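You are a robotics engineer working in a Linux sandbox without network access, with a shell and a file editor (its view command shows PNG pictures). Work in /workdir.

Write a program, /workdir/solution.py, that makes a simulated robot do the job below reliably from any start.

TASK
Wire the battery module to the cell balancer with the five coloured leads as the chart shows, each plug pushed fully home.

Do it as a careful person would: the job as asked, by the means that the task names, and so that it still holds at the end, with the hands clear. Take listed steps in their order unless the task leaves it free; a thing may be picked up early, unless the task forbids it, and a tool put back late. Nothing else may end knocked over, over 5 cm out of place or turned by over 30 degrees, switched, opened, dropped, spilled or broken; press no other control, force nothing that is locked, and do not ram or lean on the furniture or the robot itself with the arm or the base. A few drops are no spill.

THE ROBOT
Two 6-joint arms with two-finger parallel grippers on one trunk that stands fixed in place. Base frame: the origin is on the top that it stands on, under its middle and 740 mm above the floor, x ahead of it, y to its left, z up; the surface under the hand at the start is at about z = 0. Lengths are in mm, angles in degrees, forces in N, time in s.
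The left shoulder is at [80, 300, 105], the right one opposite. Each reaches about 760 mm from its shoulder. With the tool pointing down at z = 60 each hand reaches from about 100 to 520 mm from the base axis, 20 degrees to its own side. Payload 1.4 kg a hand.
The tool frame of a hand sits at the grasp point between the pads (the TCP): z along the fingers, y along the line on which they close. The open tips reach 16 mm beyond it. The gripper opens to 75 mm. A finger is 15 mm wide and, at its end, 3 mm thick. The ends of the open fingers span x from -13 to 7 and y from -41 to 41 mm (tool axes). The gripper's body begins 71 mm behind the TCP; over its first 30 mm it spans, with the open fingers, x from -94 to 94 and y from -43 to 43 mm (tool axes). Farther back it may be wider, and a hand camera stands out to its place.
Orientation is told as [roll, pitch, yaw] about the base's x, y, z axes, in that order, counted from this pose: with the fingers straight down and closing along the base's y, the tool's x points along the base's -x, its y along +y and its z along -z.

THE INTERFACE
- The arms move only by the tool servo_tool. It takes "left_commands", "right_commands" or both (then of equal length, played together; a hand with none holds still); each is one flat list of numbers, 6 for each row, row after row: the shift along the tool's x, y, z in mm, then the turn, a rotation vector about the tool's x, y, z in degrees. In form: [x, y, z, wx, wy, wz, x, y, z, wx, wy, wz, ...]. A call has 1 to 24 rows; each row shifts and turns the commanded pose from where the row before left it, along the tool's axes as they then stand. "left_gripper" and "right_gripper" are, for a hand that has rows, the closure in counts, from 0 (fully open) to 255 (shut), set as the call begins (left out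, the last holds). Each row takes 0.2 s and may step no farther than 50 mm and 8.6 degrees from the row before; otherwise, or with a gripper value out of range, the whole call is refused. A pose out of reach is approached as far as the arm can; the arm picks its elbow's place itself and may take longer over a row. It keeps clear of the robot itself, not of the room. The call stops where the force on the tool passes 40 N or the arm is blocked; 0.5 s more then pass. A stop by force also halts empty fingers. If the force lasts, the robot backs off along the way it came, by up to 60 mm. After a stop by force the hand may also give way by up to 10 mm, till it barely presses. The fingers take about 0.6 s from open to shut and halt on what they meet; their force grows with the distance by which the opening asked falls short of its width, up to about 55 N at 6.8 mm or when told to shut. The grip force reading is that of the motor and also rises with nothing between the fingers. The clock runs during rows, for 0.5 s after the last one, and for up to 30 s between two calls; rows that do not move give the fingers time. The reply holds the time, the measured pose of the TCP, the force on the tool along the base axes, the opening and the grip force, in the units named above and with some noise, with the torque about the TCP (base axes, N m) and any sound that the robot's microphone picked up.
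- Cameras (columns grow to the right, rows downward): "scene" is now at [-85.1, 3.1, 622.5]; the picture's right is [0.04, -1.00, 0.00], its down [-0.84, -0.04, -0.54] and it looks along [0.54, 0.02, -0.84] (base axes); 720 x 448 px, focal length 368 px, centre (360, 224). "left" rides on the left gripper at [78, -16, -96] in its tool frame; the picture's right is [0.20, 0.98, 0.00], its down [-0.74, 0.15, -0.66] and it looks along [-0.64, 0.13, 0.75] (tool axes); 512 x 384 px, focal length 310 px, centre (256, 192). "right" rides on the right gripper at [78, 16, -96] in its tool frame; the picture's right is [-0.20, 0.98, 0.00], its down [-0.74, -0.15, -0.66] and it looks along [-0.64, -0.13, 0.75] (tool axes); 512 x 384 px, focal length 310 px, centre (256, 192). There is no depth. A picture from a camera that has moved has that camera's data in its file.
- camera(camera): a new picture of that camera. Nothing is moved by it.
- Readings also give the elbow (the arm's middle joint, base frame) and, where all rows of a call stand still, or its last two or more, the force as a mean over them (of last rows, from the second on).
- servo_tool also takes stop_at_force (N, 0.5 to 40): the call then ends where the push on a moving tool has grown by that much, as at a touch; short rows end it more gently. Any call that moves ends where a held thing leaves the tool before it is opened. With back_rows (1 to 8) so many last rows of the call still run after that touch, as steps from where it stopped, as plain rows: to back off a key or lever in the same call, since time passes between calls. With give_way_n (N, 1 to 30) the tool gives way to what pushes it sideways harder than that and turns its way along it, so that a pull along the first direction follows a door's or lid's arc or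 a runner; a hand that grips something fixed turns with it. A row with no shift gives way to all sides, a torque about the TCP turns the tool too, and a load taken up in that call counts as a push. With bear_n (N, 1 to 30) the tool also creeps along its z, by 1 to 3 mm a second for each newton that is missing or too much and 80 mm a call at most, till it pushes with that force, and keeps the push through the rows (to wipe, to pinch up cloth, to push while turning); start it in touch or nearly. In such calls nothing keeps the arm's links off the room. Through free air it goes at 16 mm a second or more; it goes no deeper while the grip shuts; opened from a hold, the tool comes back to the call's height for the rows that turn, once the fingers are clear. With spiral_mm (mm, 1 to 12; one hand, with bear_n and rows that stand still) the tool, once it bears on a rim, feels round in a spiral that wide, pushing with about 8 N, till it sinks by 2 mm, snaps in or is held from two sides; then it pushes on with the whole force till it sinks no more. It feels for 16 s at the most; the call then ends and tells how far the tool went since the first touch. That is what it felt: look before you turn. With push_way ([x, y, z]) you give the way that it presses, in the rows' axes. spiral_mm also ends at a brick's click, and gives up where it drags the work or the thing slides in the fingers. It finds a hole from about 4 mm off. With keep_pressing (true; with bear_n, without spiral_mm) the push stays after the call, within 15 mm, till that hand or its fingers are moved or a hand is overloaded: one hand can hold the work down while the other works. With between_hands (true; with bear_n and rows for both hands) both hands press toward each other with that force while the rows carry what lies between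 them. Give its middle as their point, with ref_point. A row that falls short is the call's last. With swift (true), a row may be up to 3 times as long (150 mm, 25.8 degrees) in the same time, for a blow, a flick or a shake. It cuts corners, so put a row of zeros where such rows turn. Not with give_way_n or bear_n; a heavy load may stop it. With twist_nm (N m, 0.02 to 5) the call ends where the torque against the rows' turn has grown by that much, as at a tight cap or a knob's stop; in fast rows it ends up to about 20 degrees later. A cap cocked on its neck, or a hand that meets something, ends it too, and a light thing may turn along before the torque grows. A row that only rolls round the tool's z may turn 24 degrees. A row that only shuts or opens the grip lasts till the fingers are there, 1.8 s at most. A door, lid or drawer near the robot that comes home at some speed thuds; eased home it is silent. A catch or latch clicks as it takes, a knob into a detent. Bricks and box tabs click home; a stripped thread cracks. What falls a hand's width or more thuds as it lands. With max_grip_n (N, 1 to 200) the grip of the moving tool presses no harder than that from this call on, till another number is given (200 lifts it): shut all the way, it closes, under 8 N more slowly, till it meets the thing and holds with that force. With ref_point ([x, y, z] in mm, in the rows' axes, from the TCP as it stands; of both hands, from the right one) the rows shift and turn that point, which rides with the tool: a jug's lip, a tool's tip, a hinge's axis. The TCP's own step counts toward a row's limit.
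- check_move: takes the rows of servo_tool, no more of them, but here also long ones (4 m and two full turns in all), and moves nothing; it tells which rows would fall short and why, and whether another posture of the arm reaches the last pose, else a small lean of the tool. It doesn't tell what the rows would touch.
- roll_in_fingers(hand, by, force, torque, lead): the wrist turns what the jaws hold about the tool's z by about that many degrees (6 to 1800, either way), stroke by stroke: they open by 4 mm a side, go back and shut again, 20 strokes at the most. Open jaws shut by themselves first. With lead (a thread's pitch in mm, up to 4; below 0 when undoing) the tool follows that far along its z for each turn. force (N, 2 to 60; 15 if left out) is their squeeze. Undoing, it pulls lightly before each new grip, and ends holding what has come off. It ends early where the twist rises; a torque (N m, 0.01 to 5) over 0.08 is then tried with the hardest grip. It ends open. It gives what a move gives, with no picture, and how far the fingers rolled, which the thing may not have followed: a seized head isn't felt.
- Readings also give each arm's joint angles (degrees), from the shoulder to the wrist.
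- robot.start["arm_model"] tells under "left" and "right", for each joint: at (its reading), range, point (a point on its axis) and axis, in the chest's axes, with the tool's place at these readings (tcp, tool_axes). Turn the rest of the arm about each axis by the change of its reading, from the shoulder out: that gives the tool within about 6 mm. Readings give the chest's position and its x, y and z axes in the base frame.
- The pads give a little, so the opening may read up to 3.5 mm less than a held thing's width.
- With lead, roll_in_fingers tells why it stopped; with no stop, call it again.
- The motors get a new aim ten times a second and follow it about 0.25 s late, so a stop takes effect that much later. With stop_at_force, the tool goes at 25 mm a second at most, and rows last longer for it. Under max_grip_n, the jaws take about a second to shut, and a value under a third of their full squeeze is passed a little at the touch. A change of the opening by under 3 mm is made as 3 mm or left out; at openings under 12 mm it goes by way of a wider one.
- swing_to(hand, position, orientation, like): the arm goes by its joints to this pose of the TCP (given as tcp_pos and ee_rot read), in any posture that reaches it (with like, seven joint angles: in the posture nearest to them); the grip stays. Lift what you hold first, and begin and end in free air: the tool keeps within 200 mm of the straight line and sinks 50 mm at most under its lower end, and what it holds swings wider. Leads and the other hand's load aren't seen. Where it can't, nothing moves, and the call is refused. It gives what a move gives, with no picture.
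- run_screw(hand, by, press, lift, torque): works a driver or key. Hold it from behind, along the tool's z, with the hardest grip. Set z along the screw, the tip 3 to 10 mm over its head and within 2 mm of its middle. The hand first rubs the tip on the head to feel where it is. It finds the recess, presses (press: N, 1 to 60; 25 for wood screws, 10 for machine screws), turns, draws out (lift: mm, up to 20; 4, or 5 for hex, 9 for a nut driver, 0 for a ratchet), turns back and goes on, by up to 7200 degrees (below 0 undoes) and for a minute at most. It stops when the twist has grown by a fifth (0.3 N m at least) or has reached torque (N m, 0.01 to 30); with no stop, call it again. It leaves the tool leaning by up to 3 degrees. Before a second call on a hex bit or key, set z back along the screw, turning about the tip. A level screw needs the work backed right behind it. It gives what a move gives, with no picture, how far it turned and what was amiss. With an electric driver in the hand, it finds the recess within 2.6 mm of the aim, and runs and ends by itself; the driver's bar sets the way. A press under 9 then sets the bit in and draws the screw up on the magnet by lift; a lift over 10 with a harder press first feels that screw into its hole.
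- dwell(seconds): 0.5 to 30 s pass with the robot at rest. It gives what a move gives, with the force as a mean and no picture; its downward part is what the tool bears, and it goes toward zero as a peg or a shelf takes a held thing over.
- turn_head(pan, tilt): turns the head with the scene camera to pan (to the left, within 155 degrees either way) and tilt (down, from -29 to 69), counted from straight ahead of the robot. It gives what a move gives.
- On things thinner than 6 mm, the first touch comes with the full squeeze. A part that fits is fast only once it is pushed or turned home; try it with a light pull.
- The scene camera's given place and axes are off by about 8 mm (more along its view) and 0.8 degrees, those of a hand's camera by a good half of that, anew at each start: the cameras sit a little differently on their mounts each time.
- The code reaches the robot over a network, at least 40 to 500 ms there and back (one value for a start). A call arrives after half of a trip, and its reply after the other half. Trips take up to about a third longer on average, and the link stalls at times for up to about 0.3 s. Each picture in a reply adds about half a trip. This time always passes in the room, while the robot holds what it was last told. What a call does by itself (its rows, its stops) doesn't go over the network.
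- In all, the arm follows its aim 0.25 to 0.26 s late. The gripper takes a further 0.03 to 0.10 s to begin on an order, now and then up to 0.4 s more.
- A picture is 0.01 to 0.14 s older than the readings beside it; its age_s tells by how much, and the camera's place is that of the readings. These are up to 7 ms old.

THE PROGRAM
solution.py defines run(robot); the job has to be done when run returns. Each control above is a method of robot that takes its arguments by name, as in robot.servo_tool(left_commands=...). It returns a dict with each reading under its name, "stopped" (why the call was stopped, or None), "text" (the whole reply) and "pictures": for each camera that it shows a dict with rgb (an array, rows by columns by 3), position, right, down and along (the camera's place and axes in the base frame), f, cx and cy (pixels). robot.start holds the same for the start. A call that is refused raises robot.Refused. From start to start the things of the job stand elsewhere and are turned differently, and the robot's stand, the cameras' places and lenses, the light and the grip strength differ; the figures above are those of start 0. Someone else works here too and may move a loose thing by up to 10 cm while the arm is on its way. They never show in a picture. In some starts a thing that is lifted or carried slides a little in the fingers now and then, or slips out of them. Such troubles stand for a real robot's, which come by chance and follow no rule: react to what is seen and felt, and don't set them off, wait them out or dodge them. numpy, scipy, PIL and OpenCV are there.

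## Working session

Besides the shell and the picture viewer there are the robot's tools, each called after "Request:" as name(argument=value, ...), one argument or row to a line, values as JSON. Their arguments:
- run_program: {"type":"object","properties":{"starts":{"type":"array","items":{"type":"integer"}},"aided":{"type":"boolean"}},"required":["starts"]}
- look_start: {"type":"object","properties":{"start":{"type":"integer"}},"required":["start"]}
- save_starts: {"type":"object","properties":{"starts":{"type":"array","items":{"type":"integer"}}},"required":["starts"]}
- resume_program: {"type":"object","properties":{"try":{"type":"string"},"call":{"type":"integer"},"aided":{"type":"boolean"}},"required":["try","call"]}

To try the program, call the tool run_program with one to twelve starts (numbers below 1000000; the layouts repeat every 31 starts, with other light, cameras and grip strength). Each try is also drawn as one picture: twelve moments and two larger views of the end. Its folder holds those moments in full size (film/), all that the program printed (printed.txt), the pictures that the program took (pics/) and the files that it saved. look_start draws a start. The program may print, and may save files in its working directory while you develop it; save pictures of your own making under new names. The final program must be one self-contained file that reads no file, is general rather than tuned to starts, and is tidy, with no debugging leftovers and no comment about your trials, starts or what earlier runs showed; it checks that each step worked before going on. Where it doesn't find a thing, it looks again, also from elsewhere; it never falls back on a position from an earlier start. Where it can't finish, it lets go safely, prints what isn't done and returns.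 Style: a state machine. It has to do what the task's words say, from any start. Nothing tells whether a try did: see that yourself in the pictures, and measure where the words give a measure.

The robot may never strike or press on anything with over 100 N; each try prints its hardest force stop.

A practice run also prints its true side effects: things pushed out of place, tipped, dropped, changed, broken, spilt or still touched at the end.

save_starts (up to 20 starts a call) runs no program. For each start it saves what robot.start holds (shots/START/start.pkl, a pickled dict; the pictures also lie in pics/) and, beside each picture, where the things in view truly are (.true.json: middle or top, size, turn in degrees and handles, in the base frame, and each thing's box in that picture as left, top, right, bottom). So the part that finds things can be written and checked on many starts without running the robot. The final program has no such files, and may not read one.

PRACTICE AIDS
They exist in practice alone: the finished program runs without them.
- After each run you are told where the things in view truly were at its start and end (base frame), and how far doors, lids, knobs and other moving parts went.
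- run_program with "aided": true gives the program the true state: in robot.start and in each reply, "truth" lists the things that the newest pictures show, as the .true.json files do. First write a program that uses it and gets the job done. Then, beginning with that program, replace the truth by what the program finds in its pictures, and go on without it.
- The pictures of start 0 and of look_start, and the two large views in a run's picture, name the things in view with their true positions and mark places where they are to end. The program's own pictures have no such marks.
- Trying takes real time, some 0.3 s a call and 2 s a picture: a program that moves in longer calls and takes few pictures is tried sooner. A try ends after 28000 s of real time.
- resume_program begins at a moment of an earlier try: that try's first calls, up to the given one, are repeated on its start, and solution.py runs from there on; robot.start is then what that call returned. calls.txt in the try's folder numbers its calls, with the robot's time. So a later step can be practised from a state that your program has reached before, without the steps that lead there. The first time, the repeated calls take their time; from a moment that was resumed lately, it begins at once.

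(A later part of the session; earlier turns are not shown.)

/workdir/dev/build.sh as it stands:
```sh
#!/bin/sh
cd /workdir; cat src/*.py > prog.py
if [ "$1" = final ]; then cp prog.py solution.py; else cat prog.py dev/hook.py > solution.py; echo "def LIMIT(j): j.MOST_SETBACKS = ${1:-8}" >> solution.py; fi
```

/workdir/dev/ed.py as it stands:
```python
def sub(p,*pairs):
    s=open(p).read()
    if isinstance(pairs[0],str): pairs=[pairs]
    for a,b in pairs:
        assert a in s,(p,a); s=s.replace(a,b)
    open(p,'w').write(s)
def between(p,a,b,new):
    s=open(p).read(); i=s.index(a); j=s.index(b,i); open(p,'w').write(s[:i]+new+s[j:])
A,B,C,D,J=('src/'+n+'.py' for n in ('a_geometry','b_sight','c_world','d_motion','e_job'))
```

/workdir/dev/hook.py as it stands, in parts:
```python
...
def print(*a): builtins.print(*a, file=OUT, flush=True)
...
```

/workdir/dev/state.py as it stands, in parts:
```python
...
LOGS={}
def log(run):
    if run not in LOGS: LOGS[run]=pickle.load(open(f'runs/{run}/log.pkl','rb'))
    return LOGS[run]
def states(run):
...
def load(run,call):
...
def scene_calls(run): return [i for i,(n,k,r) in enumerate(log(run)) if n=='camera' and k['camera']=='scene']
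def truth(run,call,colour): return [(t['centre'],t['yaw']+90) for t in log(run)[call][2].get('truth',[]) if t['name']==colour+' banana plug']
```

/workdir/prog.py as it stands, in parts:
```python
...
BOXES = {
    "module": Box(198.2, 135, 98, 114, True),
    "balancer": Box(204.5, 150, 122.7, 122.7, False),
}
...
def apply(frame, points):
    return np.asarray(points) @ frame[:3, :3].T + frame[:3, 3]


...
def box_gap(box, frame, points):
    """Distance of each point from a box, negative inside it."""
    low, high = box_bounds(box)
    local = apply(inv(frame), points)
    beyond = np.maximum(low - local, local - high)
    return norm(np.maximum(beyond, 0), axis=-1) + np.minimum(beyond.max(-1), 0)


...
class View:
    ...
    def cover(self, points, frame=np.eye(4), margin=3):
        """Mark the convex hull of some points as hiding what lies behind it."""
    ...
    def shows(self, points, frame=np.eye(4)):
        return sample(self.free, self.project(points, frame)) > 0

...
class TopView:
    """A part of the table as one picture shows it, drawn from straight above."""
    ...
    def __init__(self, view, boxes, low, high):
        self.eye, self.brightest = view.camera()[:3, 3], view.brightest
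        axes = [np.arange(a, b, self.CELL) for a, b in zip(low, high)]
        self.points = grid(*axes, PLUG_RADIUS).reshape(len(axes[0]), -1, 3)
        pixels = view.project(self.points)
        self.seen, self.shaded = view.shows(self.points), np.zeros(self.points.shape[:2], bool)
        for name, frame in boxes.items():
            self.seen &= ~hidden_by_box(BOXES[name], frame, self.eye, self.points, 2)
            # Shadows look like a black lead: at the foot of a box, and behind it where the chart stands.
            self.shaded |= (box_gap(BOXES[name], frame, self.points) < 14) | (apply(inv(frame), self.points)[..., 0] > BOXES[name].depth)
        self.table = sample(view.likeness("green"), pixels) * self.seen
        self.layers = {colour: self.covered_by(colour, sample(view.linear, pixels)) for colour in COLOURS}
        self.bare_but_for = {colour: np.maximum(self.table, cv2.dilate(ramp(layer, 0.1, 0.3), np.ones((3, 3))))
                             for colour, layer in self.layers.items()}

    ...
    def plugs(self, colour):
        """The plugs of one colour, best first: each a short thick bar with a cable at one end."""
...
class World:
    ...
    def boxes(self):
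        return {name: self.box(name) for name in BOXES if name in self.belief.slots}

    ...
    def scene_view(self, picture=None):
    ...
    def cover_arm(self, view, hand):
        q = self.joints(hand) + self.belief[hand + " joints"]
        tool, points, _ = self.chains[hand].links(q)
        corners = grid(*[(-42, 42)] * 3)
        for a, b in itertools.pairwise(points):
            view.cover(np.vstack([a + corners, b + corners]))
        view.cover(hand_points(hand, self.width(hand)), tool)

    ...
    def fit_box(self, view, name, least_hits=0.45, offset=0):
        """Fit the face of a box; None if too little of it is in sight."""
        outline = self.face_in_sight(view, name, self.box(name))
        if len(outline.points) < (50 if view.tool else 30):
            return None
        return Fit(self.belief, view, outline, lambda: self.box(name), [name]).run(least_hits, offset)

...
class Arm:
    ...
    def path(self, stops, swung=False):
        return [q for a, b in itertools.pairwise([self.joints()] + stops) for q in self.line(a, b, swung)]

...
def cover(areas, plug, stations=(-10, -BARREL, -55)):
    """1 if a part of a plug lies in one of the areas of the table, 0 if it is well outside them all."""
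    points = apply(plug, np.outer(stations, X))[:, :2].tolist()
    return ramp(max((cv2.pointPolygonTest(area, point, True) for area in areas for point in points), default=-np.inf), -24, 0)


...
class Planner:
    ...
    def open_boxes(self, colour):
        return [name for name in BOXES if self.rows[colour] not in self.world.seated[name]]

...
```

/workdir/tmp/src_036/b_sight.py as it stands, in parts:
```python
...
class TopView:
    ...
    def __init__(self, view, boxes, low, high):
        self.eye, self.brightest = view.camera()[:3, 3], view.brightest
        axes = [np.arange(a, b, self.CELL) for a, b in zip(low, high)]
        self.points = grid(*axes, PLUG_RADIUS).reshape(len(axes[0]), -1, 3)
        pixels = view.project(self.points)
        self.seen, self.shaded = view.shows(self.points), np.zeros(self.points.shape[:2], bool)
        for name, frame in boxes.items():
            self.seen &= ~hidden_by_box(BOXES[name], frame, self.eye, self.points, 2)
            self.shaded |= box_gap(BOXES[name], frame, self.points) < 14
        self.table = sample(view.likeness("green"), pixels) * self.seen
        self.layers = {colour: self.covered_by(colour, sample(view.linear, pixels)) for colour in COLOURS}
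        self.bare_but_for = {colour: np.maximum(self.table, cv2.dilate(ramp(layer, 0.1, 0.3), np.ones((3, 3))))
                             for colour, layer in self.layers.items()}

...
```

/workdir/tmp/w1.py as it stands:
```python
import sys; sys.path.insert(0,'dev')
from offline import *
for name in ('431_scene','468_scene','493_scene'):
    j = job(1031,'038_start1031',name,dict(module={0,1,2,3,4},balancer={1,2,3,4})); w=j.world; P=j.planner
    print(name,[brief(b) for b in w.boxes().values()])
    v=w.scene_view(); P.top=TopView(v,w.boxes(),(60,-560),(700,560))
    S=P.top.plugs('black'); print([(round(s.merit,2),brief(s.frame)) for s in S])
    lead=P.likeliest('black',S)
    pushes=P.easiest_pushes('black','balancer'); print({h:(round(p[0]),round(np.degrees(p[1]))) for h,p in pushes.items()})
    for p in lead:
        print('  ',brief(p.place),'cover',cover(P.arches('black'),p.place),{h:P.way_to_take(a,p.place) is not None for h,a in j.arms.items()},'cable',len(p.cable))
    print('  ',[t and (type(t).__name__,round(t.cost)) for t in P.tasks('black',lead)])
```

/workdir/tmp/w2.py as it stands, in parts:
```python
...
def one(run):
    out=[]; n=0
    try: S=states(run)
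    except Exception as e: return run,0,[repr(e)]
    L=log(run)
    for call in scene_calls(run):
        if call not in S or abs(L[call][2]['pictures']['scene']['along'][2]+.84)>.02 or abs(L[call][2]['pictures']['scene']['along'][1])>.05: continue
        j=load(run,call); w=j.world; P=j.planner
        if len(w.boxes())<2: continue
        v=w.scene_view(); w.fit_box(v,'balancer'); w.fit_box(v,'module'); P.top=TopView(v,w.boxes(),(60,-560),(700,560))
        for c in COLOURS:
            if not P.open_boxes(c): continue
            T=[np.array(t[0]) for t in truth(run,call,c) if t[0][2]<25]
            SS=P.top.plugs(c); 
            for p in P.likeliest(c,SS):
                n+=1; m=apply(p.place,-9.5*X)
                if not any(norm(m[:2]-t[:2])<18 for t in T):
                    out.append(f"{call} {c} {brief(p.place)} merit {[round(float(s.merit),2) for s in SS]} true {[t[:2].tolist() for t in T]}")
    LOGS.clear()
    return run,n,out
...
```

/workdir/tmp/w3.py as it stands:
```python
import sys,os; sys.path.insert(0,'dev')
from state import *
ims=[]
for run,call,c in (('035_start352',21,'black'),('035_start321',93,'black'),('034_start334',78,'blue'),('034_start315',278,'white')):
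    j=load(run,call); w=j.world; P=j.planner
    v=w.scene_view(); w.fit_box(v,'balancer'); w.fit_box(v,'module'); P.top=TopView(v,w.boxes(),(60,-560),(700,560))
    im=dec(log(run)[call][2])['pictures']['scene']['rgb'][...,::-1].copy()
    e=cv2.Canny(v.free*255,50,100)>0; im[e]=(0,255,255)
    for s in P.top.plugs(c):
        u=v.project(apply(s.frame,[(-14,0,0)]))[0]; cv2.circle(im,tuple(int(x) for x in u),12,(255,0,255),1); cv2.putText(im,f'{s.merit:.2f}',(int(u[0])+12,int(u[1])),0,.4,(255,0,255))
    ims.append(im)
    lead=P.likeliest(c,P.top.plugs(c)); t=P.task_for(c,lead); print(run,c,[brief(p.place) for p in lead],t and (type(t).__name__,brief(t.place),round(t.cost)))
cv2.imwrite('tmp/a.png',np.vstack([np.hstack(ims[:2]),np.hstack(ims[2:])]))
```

View /workdir/tmp/a.png

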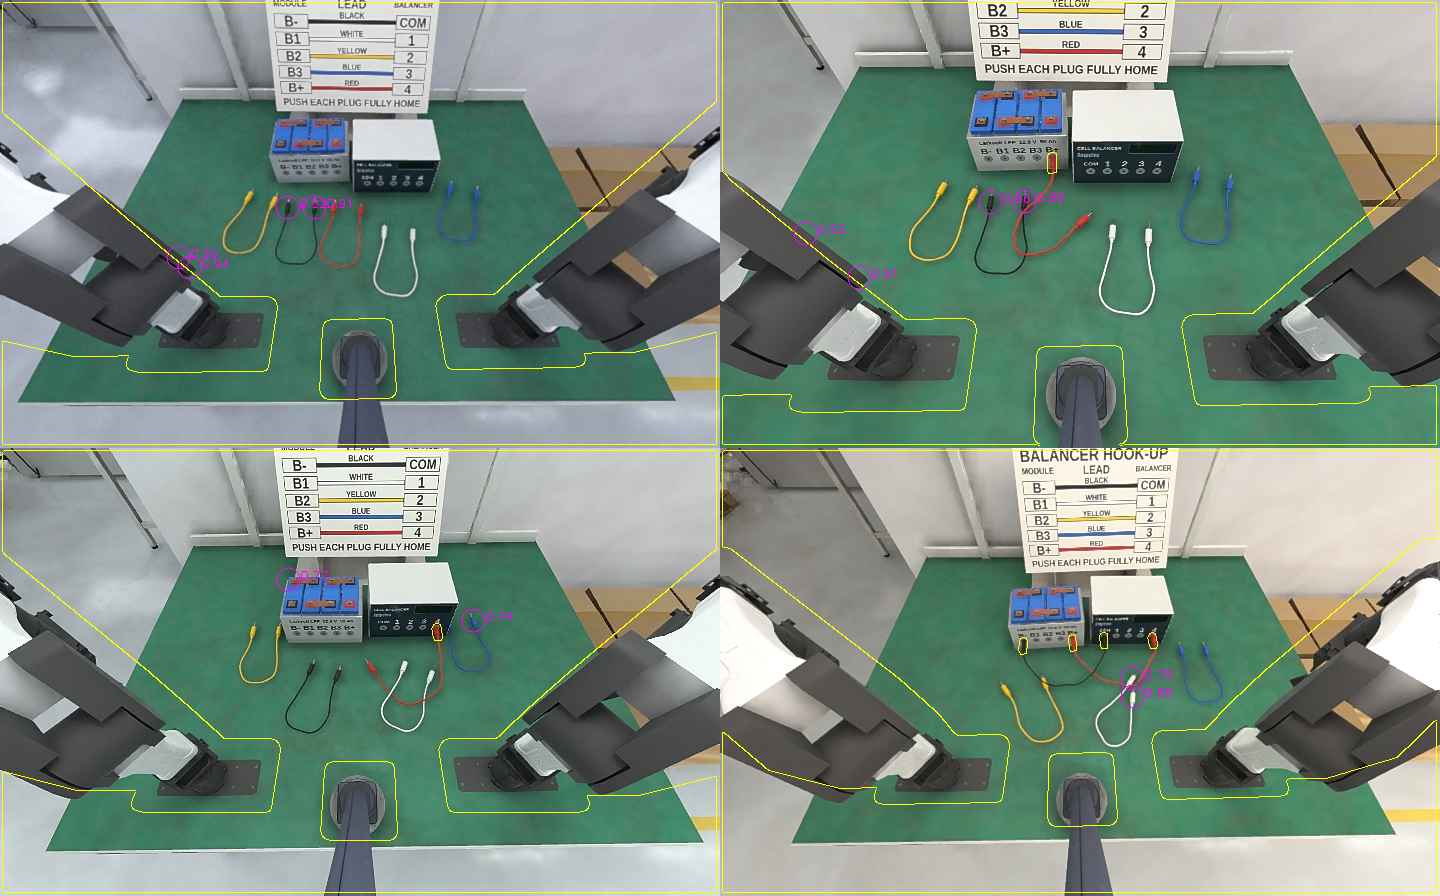

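```bash
cd /workdir && python3 - <<'E'
import sys; sys.path.insert(0,'dev')
from ed import *
sub(B, '''        self.seen, self.shaded = view.shows(self.points), np.zeros(self.points.shape[:2], bool)
''', '''        # Behind the boxes stands the chart: its stand is not to be taken for a plug, and no hand is to be sent there.
        self.seen = view.shows(self.points) & (apply(inv(boxes["balancer"]), self.points)[..., 0] < BOXES["balancer"].depth)
        self.shaded = np.zeros_like(self.seen)
''')
sub(B, '''            # Shadows look like a black lead: at the foot of a box, and behind it where the chart stands.
            self.shaded |= (box_gap(BOXES[name], frame, self.points) < 14) | (apply(inv(frame), self.points)[..., 0] > BOXES[name].depth)
''', '''            self.shaded |= box_gap(BOXES[name], frame, self.points) < 14
''')
sub(C, '''            view.cover(np.vstack([a + corners, b + corners]))
''', '''            view.cover(np.vstack([a + corners, b + corners]), margin=10)
''')
E
sh dev/build.sh final; python3 tmp/w1.py | grep -v left 2>&1 | head -0; sed -i 's/\[t and (type(t).__name__,round(t.cost)) for t in P.tasks(.black.,lead)\]/[t and (type(t).__name__,round(t.cost)) for t in [P.task_for("black",lead)]]/' tmp/w1.py; python3 tmp/w1.py; python3 tmp/w3.py
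sed -i 's/<18 for t in T/<34 for t in T/' tmp/w2.py; OMP_NUM_THREADS=1 OPENBLAS_NUM_THREADS=1 timeout 500 python3 -u tmp/w2.py > tmp/w2.txt 2>&1; cut -c1-150 tmp/w2.txt
```

```text
431_scene ['(417 87 h7)', '(420 -131 h1)']
[(np.float32(0.84), '(348 138 h-15)'), (np.float32(0.59), '(393 -167 h-158)'), (np.float32(0.56), '(395 27 h-158)'), (np.float32(0.52), '(390 70 h-180)')]
{'left': (0, 0), 'right': (15, -15)}
   (348 138 h-15) cover 0.0 {'left': True, 'right': False} cable 11
   [('Plugging', -4)]
468_scene ['(417 86 h7)', '(420 -132 h1)']
[(np.float32(0.83), '(348 138 h-15)'), (np.float32(0.6), '(391 -167 h-158)'), (np.float32(0.54), '(390 72 h172)')]
{'left': (0, 0), 'right': (13, -15)}
   (348 138 h-15) cover 0.0 {'left': True, 'right': False} cable 10
   [('Plugging', -4)]
493_scene ['(417 87 h7)', '(419 -131 h1)']
[(np.float32(0.87), '(350 138 h-15)'), (np.float32(0.64), '(391 -167 h-158)'), (np.float32(0.63), '(390 70 h-180)')]
{'left': (0, 0), 'right': (13, -15)}
   (350 138 h-15) cover 0.0 {'left': True, 'right': False} cable 11
   [('Plugging', -4)]
035_start352 black ['(392 180 h0)', '(390 112 h0)'] ('Plugging', '(392 180 h0)', 29)
035_start321 black ['(390 180 h0)', '(392 110 h0)'] ('Plugging', '(390 180 h0)', 29)
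034_start334 blue ['(490 -318 h0)', '(566 224 h7)'] ('Plugging', '(566 224 h7)', -3)
034_start315 white ['(297 -149 h-38)', '(216 -130 h165)'] ('Drawing', '(168 -38 h-15)', 208)
034_start334 45 blue (568 224 h7) merit [0.71, 0.55] true [[472.0, -324.0]]
034_start334 78 blue (566 224 h7) merit [0.74, 0.65] true [[470.0, -255.0], [472.0, -324.0]]
034_start334 207 blue (568 222 h7) merit [0.69, 0.65] true [[472.0, -324.0]]
34 runs 3219 chosen sightingsTraceback (most recent call last):
  File "/workdir/tmp/w1.py", line 12, in <module>
    print('  ',[t and (type(t).__name__,round(t.cost)) for t in P.tasks('black',lead)])
                                                                ^^^^^^^
AttributeError: 'Planner' object has no attribute 'tasks'
```

```bash
cd /workdir && cat > tmp/w4.py <<'E'
import sys,os; sys.path.insert(0,'dev')
from state import *
from multiprocessing import Pool
HB=prog.hidden_by_box; MS=(2,4,6)
def one(run):
    S=states(run); L=log(run); res=np.zeros((len(MS),3),int)
    for call in scene_calls(run):
        if call not in S or abs(L[call][2]['pictures']['scene']['along'][2]+.84)>.02 or abs(L[call][2]['pictures']['scene']['along'][1])>.05: continue
        j=load(run,call); w=j.world; P=j.planner
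        if len(w.boxes())<2: continue
        prog.hidden_by_box=HB
        v=w.scene_view(); w.fit_box(v,'balancer'); w.fit_box(v,'module')
        for i,m in enumerate(MS):
            prog.hidden_by_box=lambda b,f,e,p,margin=0:HB(b,f,e,p,m)
            P.top=TopView(v,w.boxes(),(60,-560),(700,560))
            for c in ('blue','white','yellow'):
                if not P.open_boxes(c): continue
                T=[np.array(t[0]) for t in truth(run,call,c) if t[0][2]<25]
                M=[apply(s.frame,-9.5*X) for s in P.top.plugs(c)]
                res[i]+=(len(T),sum(not any(norm(m_[:2]-t[:2])<34 for m_ in M) for t in T),sum(not any(norm(m_[:2]-t[:2])<34 for t in T) for m_ in M))
    LOGS.clear(); return res
runs=[d.split('/')[1] for d in sorted(glob.glob('runs/03[045]*/log.pkl')+glob.glob('runs/02[89]*/log.pkl'))]
with Pool(2) as p: print('margin',MS,'true, missed, false\n',sum(p.map(one,runs,1)))
E
OMP_NUM_THREADS=1 OPENBLAS_NUM_THREADS=1 timeout 570 python3 -u tmp/w4.py
```

```text
margin (2, 4, 6) true, missed, false
 [[2552   38   15]
 [2552   39   15]
 [2552   47   15]]
```

```bash
cd /workdir && sh dev/build.sh final && rm -rf tmp/src_039 && cp -r src tmp/src_039 && awk 'length>160{print FNR": "length}' solution.py; md5sum solution.py
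```

```text
40a70098d568d2bab303c458a6ca99c3  solution.py
```

Request:
run_program(
  starts=[1031,1032,1033,1034,1035,1036,1037,1038],
  aided=false,
)

```text
start 1031: the program ran to its end; ended at 804 s after 464 calls; force stops 0; side effects: none; picture: runs/040_start1031/film.png
truly, at the start (base frame, mm): black balance lead middle [215.0, 89.0, 3.0]; black banana plug middle [321.0, 120.0, 6.0], turned -92.0 degrees; black banana plug middle [318.0, 50.0, 6.0], turned -92.0 degrees; white balance lead middle [242.0, -174.0, 2.0]; white banana plug middle [333.0, -113.0, 6.0], turned -75.0 degrees; white banana plug middle [352.0, -180.0, 6.0], turned -75.0 degrees; yellow balance lead middle [220.0, 259.0, 2.0]; yellow banana plug middle [326.0, 230.0, 6.0], turned -124.0 degrees; yellow banana plug middle [287.0, 172.0, 6.0], turned -124.0 degrees; blue balance lead middle [380.0, -317.0, 2.0]; blue banana plug middle [474.0, -259.0, 6.0], turned -77.0 degrees; blue banana plug middle [489.0, -327.0, 6.0], turned -77.0 degrees; red balance lead middle [248.0, 46.0, 2.0]; red banana plug middle [351.0, 84.0, 6.0], turned -89.0 degrees; red banana plug middle [353.0, 14.0, 6.0], turned -89.0 degrees; tapped module middle [487.0, 87.0, 57.0], turned -84.0 degrees
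truly, at the end (base frame, mm): black balance lead middle [318.0, 35.0, 19.0]; black banana plug middle [404.0, 147.0, 40.0], turned -84.0 degrees; black banana plug middle [410.0, -70.0, 40.0], turned -90.0 degrees; white balance lead middle [330.0, -3.0, 33.0]; white banana plug middle [410.0, -104.0, 40.0], turned -90.0 degrees; white banana plug middle [407.0, 113.0, 40.0], turned -84.0 degrees; yellow balance lead middle [348.0, -43.0, 31.0]; yellow banana plug middle [411.0, 79.0, 40.0], turned -84.0 degrees; yellow banana plug middle [410.0, -138.0, 40.0], turned -90.0 degrees; blue balance lead middle [335.0, -63.0, 35.0]; blue banana plug middle [410.0, -172.0, 40.0], turned -90.0 degrees; blue banana plug middle [414.0, 45.0, 40.0], turned -84.0 degrees; red balance lead middle [326.0, -99.0, 23.0]; red banana plug middle [418.0, 12.0, 40.0], turned -84.0 degrees; red banana plug middle [410.0, -206.0, 40.0], turned -89.0 degrees
All ten plugs are home.

start 1032: the program ran to its end; ended at 761 s after 454 calls; force stops 0; side effects: none; picture: runs/040_start1032/film.png
truly, at the start (base frame, mm): black balance lead middle [206.0, 185.0, 4.0]; black banana plug middle [312.0, 212.0, 6.0], turned -94.0 degrees; black banana plug middle [307.0, 143.0, 6.0], turned -95.0 degrees; white balance lead middle [248.0, -53.0, 4.0]; white banana plug middle [321.0, -15.0, 6.0], turned -54.0 degrees; white banana plug middle [363.0, -71.0, 6.0], turned -54.0 degrees; yellow balance lead middle [243.0, 402.0, 2.0]; yellow banana plug middle [350.0, 378.0, 6.0], turned -122.0 degrees; yellow banana plug middle [313.0, 318.0, 6.0], turned -122.0 degrees; blue balance lead middle [146.0, -81.0, 3.0]; blue banana plug middle [255.0, -68.0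, 6.0], turned -102.0 degrees; blue banana plug middle [241.0, -136.0, 6.0], turned -102.0 degrees; red balance lead middle [278.0, 135.0, 2.0]; red banana plug middle [387.0, 146.0, 6.0], turned -103.0 degrees; red banana plug middle [372.0, 78.0, 6.0], turned -103.0 degrees; tapped module middle [516.0, 175.0, 57.0], turned -83.0 degrees
truly, at the end (base frame, mm): black balance lead middle [329.0, 135.0, 20.0]; black banana plug middle [431.0, 233.0, 40.0], turned -82.0 degrees; black banana plug middle [410.0, 30.0, 40.0], turned -90.0 degrees; white balance lead middle [354.0, 82.0, 26.0]; white banana plug middle [410.0, -4.0, 40.0], turned -90.0 degrees; white banana plug middle [435.0, 199.0, 40.0], turned -82.0 degrees; yellow balance lead middle [346.0, 65.0, 33.0]; yellow banana plug middle [410.0, -38.0, 40.0], turned -90.0 degrees; yellow banana plug middle [439.0, 165.0, 40.0], turned -82.0 degrees; blue balance lead middle [335.0, 32.0, 25.0]; blue banana plug middle [444.0, 131.0, 40.0], turned -82.0 degrees; blue banana plug middle [410.0, -72.0, 40.0], turned -90.0 degrees; red balance lead middle [338.0, -8.0, 22.0]; red banana plug middle [448.0, 98.0, 40.0], turned -82.0 degrees; red banana plug middle [410.0, -106.0, 40.0], turned -90.0 degrees
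All ten plugs are home.

start 1033: the program ran to its end; ended at 858 s after 504 calls; force stops 0; side effects: none; picture: runs/040_start1033/film.png
truly, at the start (base frame, mm): black balance lead middle [256.0, 80.0, 4.0]; black banana plug middle [359.0, 122.0, 6.0], turned -84.0 degrees; black banana plug middle [361.0, 52.0, 6.0], turned -87.0 degrees; white balance lead middle [224.0, -159.0, 2.0]; white banana plug middle [327.0, -121.0, 6.0], turned -88.0 degrees; white banana plug middle [329.0, -191.0, 6.0], turned -88.0 degrees; yellow balance lead middle [304.0, 247.0, 2.0]; yellow banana plug middle [412.0, 227.0, 6.0], turned -119.0 degrees; yellow banana plug middle [378.0, 166.0, 6.0], turned -119.0 degrees; blue balance lead middle [325.0, -299.0, 2.0]; blue banana plug middle [424.0, -251.0, 6.0], turned -83.0 degrees; blue banana plug middle [433.0, -320.0, 6.0], turned -83.0 degrees; red balance lead middle [235.0, -7.0, 3.0]; red banana plug middle [336.0, 13.0, 6.0], turned -101.0 degrees; red banana plug middle [339.0, -58.0, 6.0], turned -99.0 degrees; tapped module middle [487.0, 78.0, 57.0], turned -90.0 degrees
truly, at the end (base frame, mm): black balance lead middle [322.0, 37.0, 18.0]; black banana plug middle [410.0, 146.0, 40.0], turned -90.0 degrees; black banana plug middle [410.0, -70.0, 40.0], turned -90.0 degrees; white balance lead middle [321.0, 2.0, 20.0]; white banana plug middle [411.0, 112.0, 40.0], turned -90.0 degrees; white banana plug middle [410.0, -104.0, 40.0], turned -90.0 degrees; yellow balance lead middle [330.0, -24.0, 31.0]; yellow banana plug middle [410.0, -138.0, 40.0], turned -91.0 degrees; yellow banana plug middle [411.0, 78.0, 40.0], turned -90.0 degrees; blue balance lead middle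 [333.0, -60.0, 32.0]; blue banana plug middle [410.0, -172.0, 40.0], turned -90.0 degrees; blue banana plug middle [410.0, 44.0, 40.0], turned -90.0 degrees; red balance lead middle [323.0, -96.0, 18.0]; red banana plug middle [410.0, 10.0, 40.0], turned -90.0 degrees; red banana plug middle [410.0, -206.0, 40.0], turned -90.0 degrees
The white plug hasn't snapped into the module yet.
All ten plugs are home.

start 1034: the program ran to its end; ended at 703 s after 422 calls; force stops 0; side effects: none; picture: runs/040_start1034/film.png
truly, at the start (base frame, mm): black balance lead middle [265.0, 152.0, 2.0]; black banana plug middle [369.0, 186.0, 6.0], turned -90.0 degrees; black banana plug middle [369.0, 116.0, 6.0], turned -90.0 degrees; white balance lead middle [190.0, -83.0, 2.0]; white banana plug middle [298.0, -62.0, 6.0], turned -97.0 degrees; white banana plug middle [289.0, -131.0, 6.0], turned -97.0 degrees; yellow balance lead middle [296.0, 284.0, 2.0]; yellow banana plug middle [406.0, 292.0, 6.0], turned -104.0 degrees; yellow banana plug middle [389.0, 225.0, 6.0], turned -104.0 degrees; blue balance lead middle [328.0, -249.0, 2.0]; blue banana plug middle [437.0, -249.0, 6.0], turned -109.0 degrees; blue banana plug middle [415.0, -315.0, 6.0], turned -109.0 degrees; red balance lead middle [261.0, 44.0, 2.0]; red banana plug middle [369.0, 65.0, 6.0], turned -98.0 degrees; red banana plug middle [360.0, -4.0, 6.0], turned -98.0 degrees; tapped module middle [525.0, 129.0, 57.0], turned -88.0 degrees
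truly, at the end (base frame, mm): black balance lead middle [341.0, 96.0, 19.0]; black banana plug middle [446.0, 195.0, 40.0], turned -88.0 degrees; black banana plug middle [410.0, -20.0, 40.0], turned -90.0 degrees; white balance lead middle [354.0, 54.0, 31.0]; white banana plug middle [410.0, -54.0, 40.0], turned -90.0 degrees; white banana plug middle [447.0, 161.0, 40.0], turned -88.0 degrees; yellow balance lead middle [349.0, 31.0, 29.0]; yellow banana plug middle [410.0, -88.0, 40.0], turned -91.0 degrees; yellow banana plug middle [448.0, 127.0, 40.0], turned -88.0 degrees; blue balance lead middle [354.0, -7.0, 33.0]; blue banana plug middle [410.0, -122.0, 40.0], turned -90.0 degrees; blue banana plug middle [449.0, 93.0, 40.0], turned -88.0 degrees; red balance lead middle [343.0, -42.0, 17.0]; red banana plug middle [450.0, 59.0, 40.0], turned -88.0 degrees; red banana plug middle [410.0, -156.0, 40.0], turned -90.0 degrees
All ten plugs are home.

start 1035: the program ran to its end; ended at 665 s after 424 calls; force stops 0; side effects: none; picture: runs/040_start1035/film.png
truly, at the start (base frame, mm): black balance lead middle [251.0, 89.0, 2.0]; black banana plug middle [358.0, 113.0, 6.0], turned -96.0 degrees; black banana plug middle [351.0, 43.0, 6.0], turned -96.0 degrees; white balance lead middle [247.0, -98.0, 3.0]; white banana plug middle [355.0, -121.0, 6.0], turned -120.0 degrees; white banana plug middle [318.0, -183.0, 6.0], turned -120.0 degrees; yellow balance lead middle [296.0, 249.0, 2.0]; yellow banana plug middle [404.0, 271.0, 6.0], turned -97.0 degrees; yellow banana plug middle [395.0, 202.0, 6.0], turned -97.0 degrees; blue balance lead middle [298.0, -354.0, 2.0]; blue banana plug middle [361.0, -263.0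, 6.0], turned -53.0 degrees; blue banana plug middle [403.0, -319.0, 6.0], turned -53.0 degrees; red balance lead middle [260.0, -52.0, 3.0]; red banana plug middle [346.0, -8.0, 6.0], turned -82.0 degrees; red banana plug middle [375.0, -45.0, 6.0], turned -75.0 degrees; tapped module middle [525.0, 81.0, 57.0], turned -84.0 degrees
truly, at the end (base frame, mm): black balance lead middle [336.0, 39.0, 20.0]; black banana plug middle [441.0, 140.0, 40.0], turned -84.0 degrees; black banana plug middle [410.0, -70.0, 40.0], turned -90.0 degrees; white balance lead middle [338.0, 0.0, 21.0]; white banana plug middle [445.0, 106.0, 40.0], turned -84.0 degrees; white banana plug middle [410.0, -104.0, 40.0], turned -90.0 degrees; yellow balance lead middle [350.0, -28.0, 32.0]; yellow banana plug middle [410.0, -138.0, 40.0], turned -91.0 degrees; yellow banana plug middle [448.0, 72.0, 40.0], turned -84.0 degrees; blue balance lead middle [348.0, -60.0, 37.0]; blue banana plug middle [410.0, -172.0, 40.0], turned -90.0 degrees; blue banana plug middle [452.0, 39.0, 40.0], turned -84.0 degrees; red balance lead middle [345.0, -95.0, 18.0]; red banana plug middle [455.0, 5.0, 40.0], turned -84.0 degrees; red banana plug middle [410.0, -206.0, 40.0], turned -90.0 degrees
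All ten plugs are home.

start 1036: the program ran to its end; ended at 854 s after 500 calls; force stops 0; side effects: none; picture: runs/040_start1036/film.png
truly, at the start (base frame, mm): black balance lead middle [238.0, 118.0, 6.0]; black banana plug middle [341.0, 160.0, 6.0], turned -81.0 degrees; black banana plug middle [341.0, 98.0, 6.0], turned -86.0 degrees; white balance lead middle [263.0, -84.0, 2.0]; white banana plug middle [370.0, -59.0, 6.0], turned -96.0 degrees; white banana plug middle [363.0, -129.0, 6.0], turned -96.0 degrees; yellow balance lead middle [253.0, 216.0, 2.0]; yellow banana plug middle [320.0, 302.0, 6.0], turned -56.0 degrees; yellow banana plug middle [360.0, 245.0, 6.0], turned -62.0 degrees; blue balance lead middle [317.0, -194.0, 2.0]; blue banana plug middle [423.0, -225.0, 6.0], turned -125.0 degrees; blue banana plug middle [382.0, -282.0, 6.0], turned -125.0 degrees; red balance lead middle [248.0, 27.0, 3.0]; red banana plug middle [354.0, 53.0, 6.0], turned -93.0 degrees; red banana plug middle [349.0, -15.0, 6.0], turned -94.0 degrees; tapped module middle [494.0, 126.0, 57.0], turned -85.0 degrees
truly, at the end (base frame, mm): black balance lead middle [324.0, 74.0, 16.0]; black banana plug middle [412.0, 187.0, 40.0], turned -85.0 degrees; black banana plug middle [410.0, -20.0, 40.0], turned -90.0 degrees; white balance lead middle [321.0, 47.0, 20.0]; white banana plug middle [414.0, 153.0, 40.0], turned -85.0 degrees; white banana plug middle [410.0, -54.0, 40.0], turned -90.0 degrees; yellow balance lead middle [333.0, 17.0, 32.0]; yellow banana plug middle [410.0, -88.0, 40.0], turned -91.0 degrees; yellow banana plug middle [417.0, 120.0, 40.0], turned -85.0 degrees; blue balance lead middle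 [335.0, -18.0, 35.0]; blue banana plug middle [410.0, -122.0, 40.0], turned -90.0 degrees; blue banana plug middle [420.0, 85.0, 40.0], turned -85.0 degrees; red balance lead middle [340.0, -56.0, 19.0]; red banana plug middle [423.0, 52.0, 40.0], turned -85.0 degrees; red banana plug middle [410.0, -156.0, 40.0], turned -90.0 degrees
draw_clear: a pose is out of reach
All ten plugs are home.

start 1037: the program ran to its end; ended at 801 s after 455 calls; force stops 0; side effects: none; picture: runs/040_start1037/film.png
truly, at the start (base frame, mm): black balance lead middle [213.0, 121.0, 2.0]; black banana plug middle [322.0, 136.0, 6.0], turned -101.0 degrees; black banana plug middle [309.0, 68.0, 6.0], turned -101.0 degrees; white balance lead middle [182.0, -106.0, 3.0]; white banana plug middle [276.0, -49.0, 6.0], turned -78.0 degrees; white banana plug middle [291.0, -118.0, 6.0], turned -77.0 degrees; yellow balance lead middle [347.0, 306.0, 2.0]; yellow banana plug middle [456.0, 291.0, 6.0], turned -116.0 degrees; yellow banana plug middle [425.0, 229.0, 6.0], turned -116.0 degrees; blue balance lead middle [340.0, -319.0, 2.0]; blue banana plug middle [448.0, -300.0, 6.0], turned -98.0 degrees; blue banana plug middle [438.0, -369.0, 6.0], turned -98.0 degrees; red balance lead middle [255.0, -21.0, 2.0]; red banana plug middle [364.0, -6.0, 6.0], turned -101.0 degrees; red banana plug middle [351.0, -75.0, 6.0], turned -101.0 degrees; tapped module middle [486.0, 76.0, 57.0], turned -92.0 degrees
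truly, at the end (base frame, mm): black balance lead middle [323.0, 40.0, 19.0]; black banana plug middle [411.0, 147.0, 40.0], turned -92.0 degrees; black banana plug middle [410.0, -70.0, 40.0], turned -90.0 degrees; white balance lead middle [322.0, 3.0, 20.0]; white banana plug middle [410.0, 113.0, 40.0], turned -92.0 degrees; white banana plug middle [410.0, -104.0, 40.0], turned -90.0 degrees; yellow balance lead middle [330.0, -23.0, 31.0]; yellow banana plug middle [410.0, -138.0, 40.0], turned -91.0 degrees; yellow banana plug middle [409.0, 79.0, 40.0], turned -92.0 degrees; blue balance lead middle [332.0, -58.0, 31.0]; blue banana plug middle [410.0, -172.0, 40.0], turned -90.0 degrees; blue banana plug middle [407.0, 45.0, 40.0], turned -91.0 degrees; red balance lead middle [321.0, -95.0, 17.0]; red banana plug middle [406.0, 11.0, 40.0], turned -92.0 degrees; red banana plug middle [410.0, -206.0, 40.0], turned -90.0 degrees
All ten plugs are home.

start 1038: the program ran to its end; ended at 973 s after 478 calls; force stops 0; side effects: none; picture: runs/040_start1038/film.png
truly, at the start (base frame, mm): black balance lead middle [229.0, 74.0, 2.0]; black banana plug middle [331.0, 106.0, 6.0], turned -88.0 degrees; black banana plug middle [335.0, 36.0, 6.0], turned -96.0 degrees; white balance lead middle [258.0, -191.0, 2.0]; white banana plug middle [337.0, -115.0, 6.0], turned -65.0 degrees; white banana plug middle [367.0, -179.0, 6.0], turned -65.0 degrees; yellow balance lead middle [247.0, 235.0, 2.0]; yellow banana plug middle [348.0, 280.0, 6.0], turned -85.0 degrees; yellow banana plug middle [354.0, 210.0, 6.0], turned -85.0 degrees; blue balance lead middle [284.0, -350.0, 2.0]; blue banana plug middle [372.0, -285.0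, 6.0], turned -72.0 degrees; blue banana plug middle [394.0, -351.0, 6.0], turned -72.0 degrees; red balance lead middle [251.0, -30.0, 2.0]; red banana plug middle [355.0, 5.0, 6.0], turned -90.0 degrees; red banana plug middle [355.0, -65.0, 6.0], turned -90.0 degrees; tapped module middle [469.0, 81.0, 57.0], turned -89.0 degrees
truly, at the end (base frame, mm): black balance lead middle [313.0, 36.0, 20.0]; black banana plug middle [391.0, 148.0, 40.0], turned -89.0 degrees; black banana plug middle [410.0, -70.0, 40.0], turned -90.0 degrees; white balance lead middle [333.0, -6.0, 29.0]; white banana plug middle [410.0, -104.0, 40.0], turned -90.0 degrees; white banana plug middle [391.0, 114.0, 40.0], turned -89.0 degrees; yellow balance lead middle [323.0, -28.0, 34.0]; yellow banana plug middle [410.0, -138.0, 40.0], turned -91.0 degrees; yellow banana plug middle [392.0, 80.0, 40.0], turned -89.0 degrees; blue balance lead middle [324.0, -60.0, 30.0]; blue banana plug middle [410.0, -172.0, 40.0], turned -90.0 degrees; blue banana plug middle [392.0, 46.0, 40.0], turned -89.0 degrees; red balance lead middle [314.0, -100.0, 18.0]; red banana plug middle [392.0, 12.0, 40.0], turned -89.0 degrees; red banana plug middle [410.0, -206.0, 40.0], turned -90.0 degrees
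All ten plugs are home.
```

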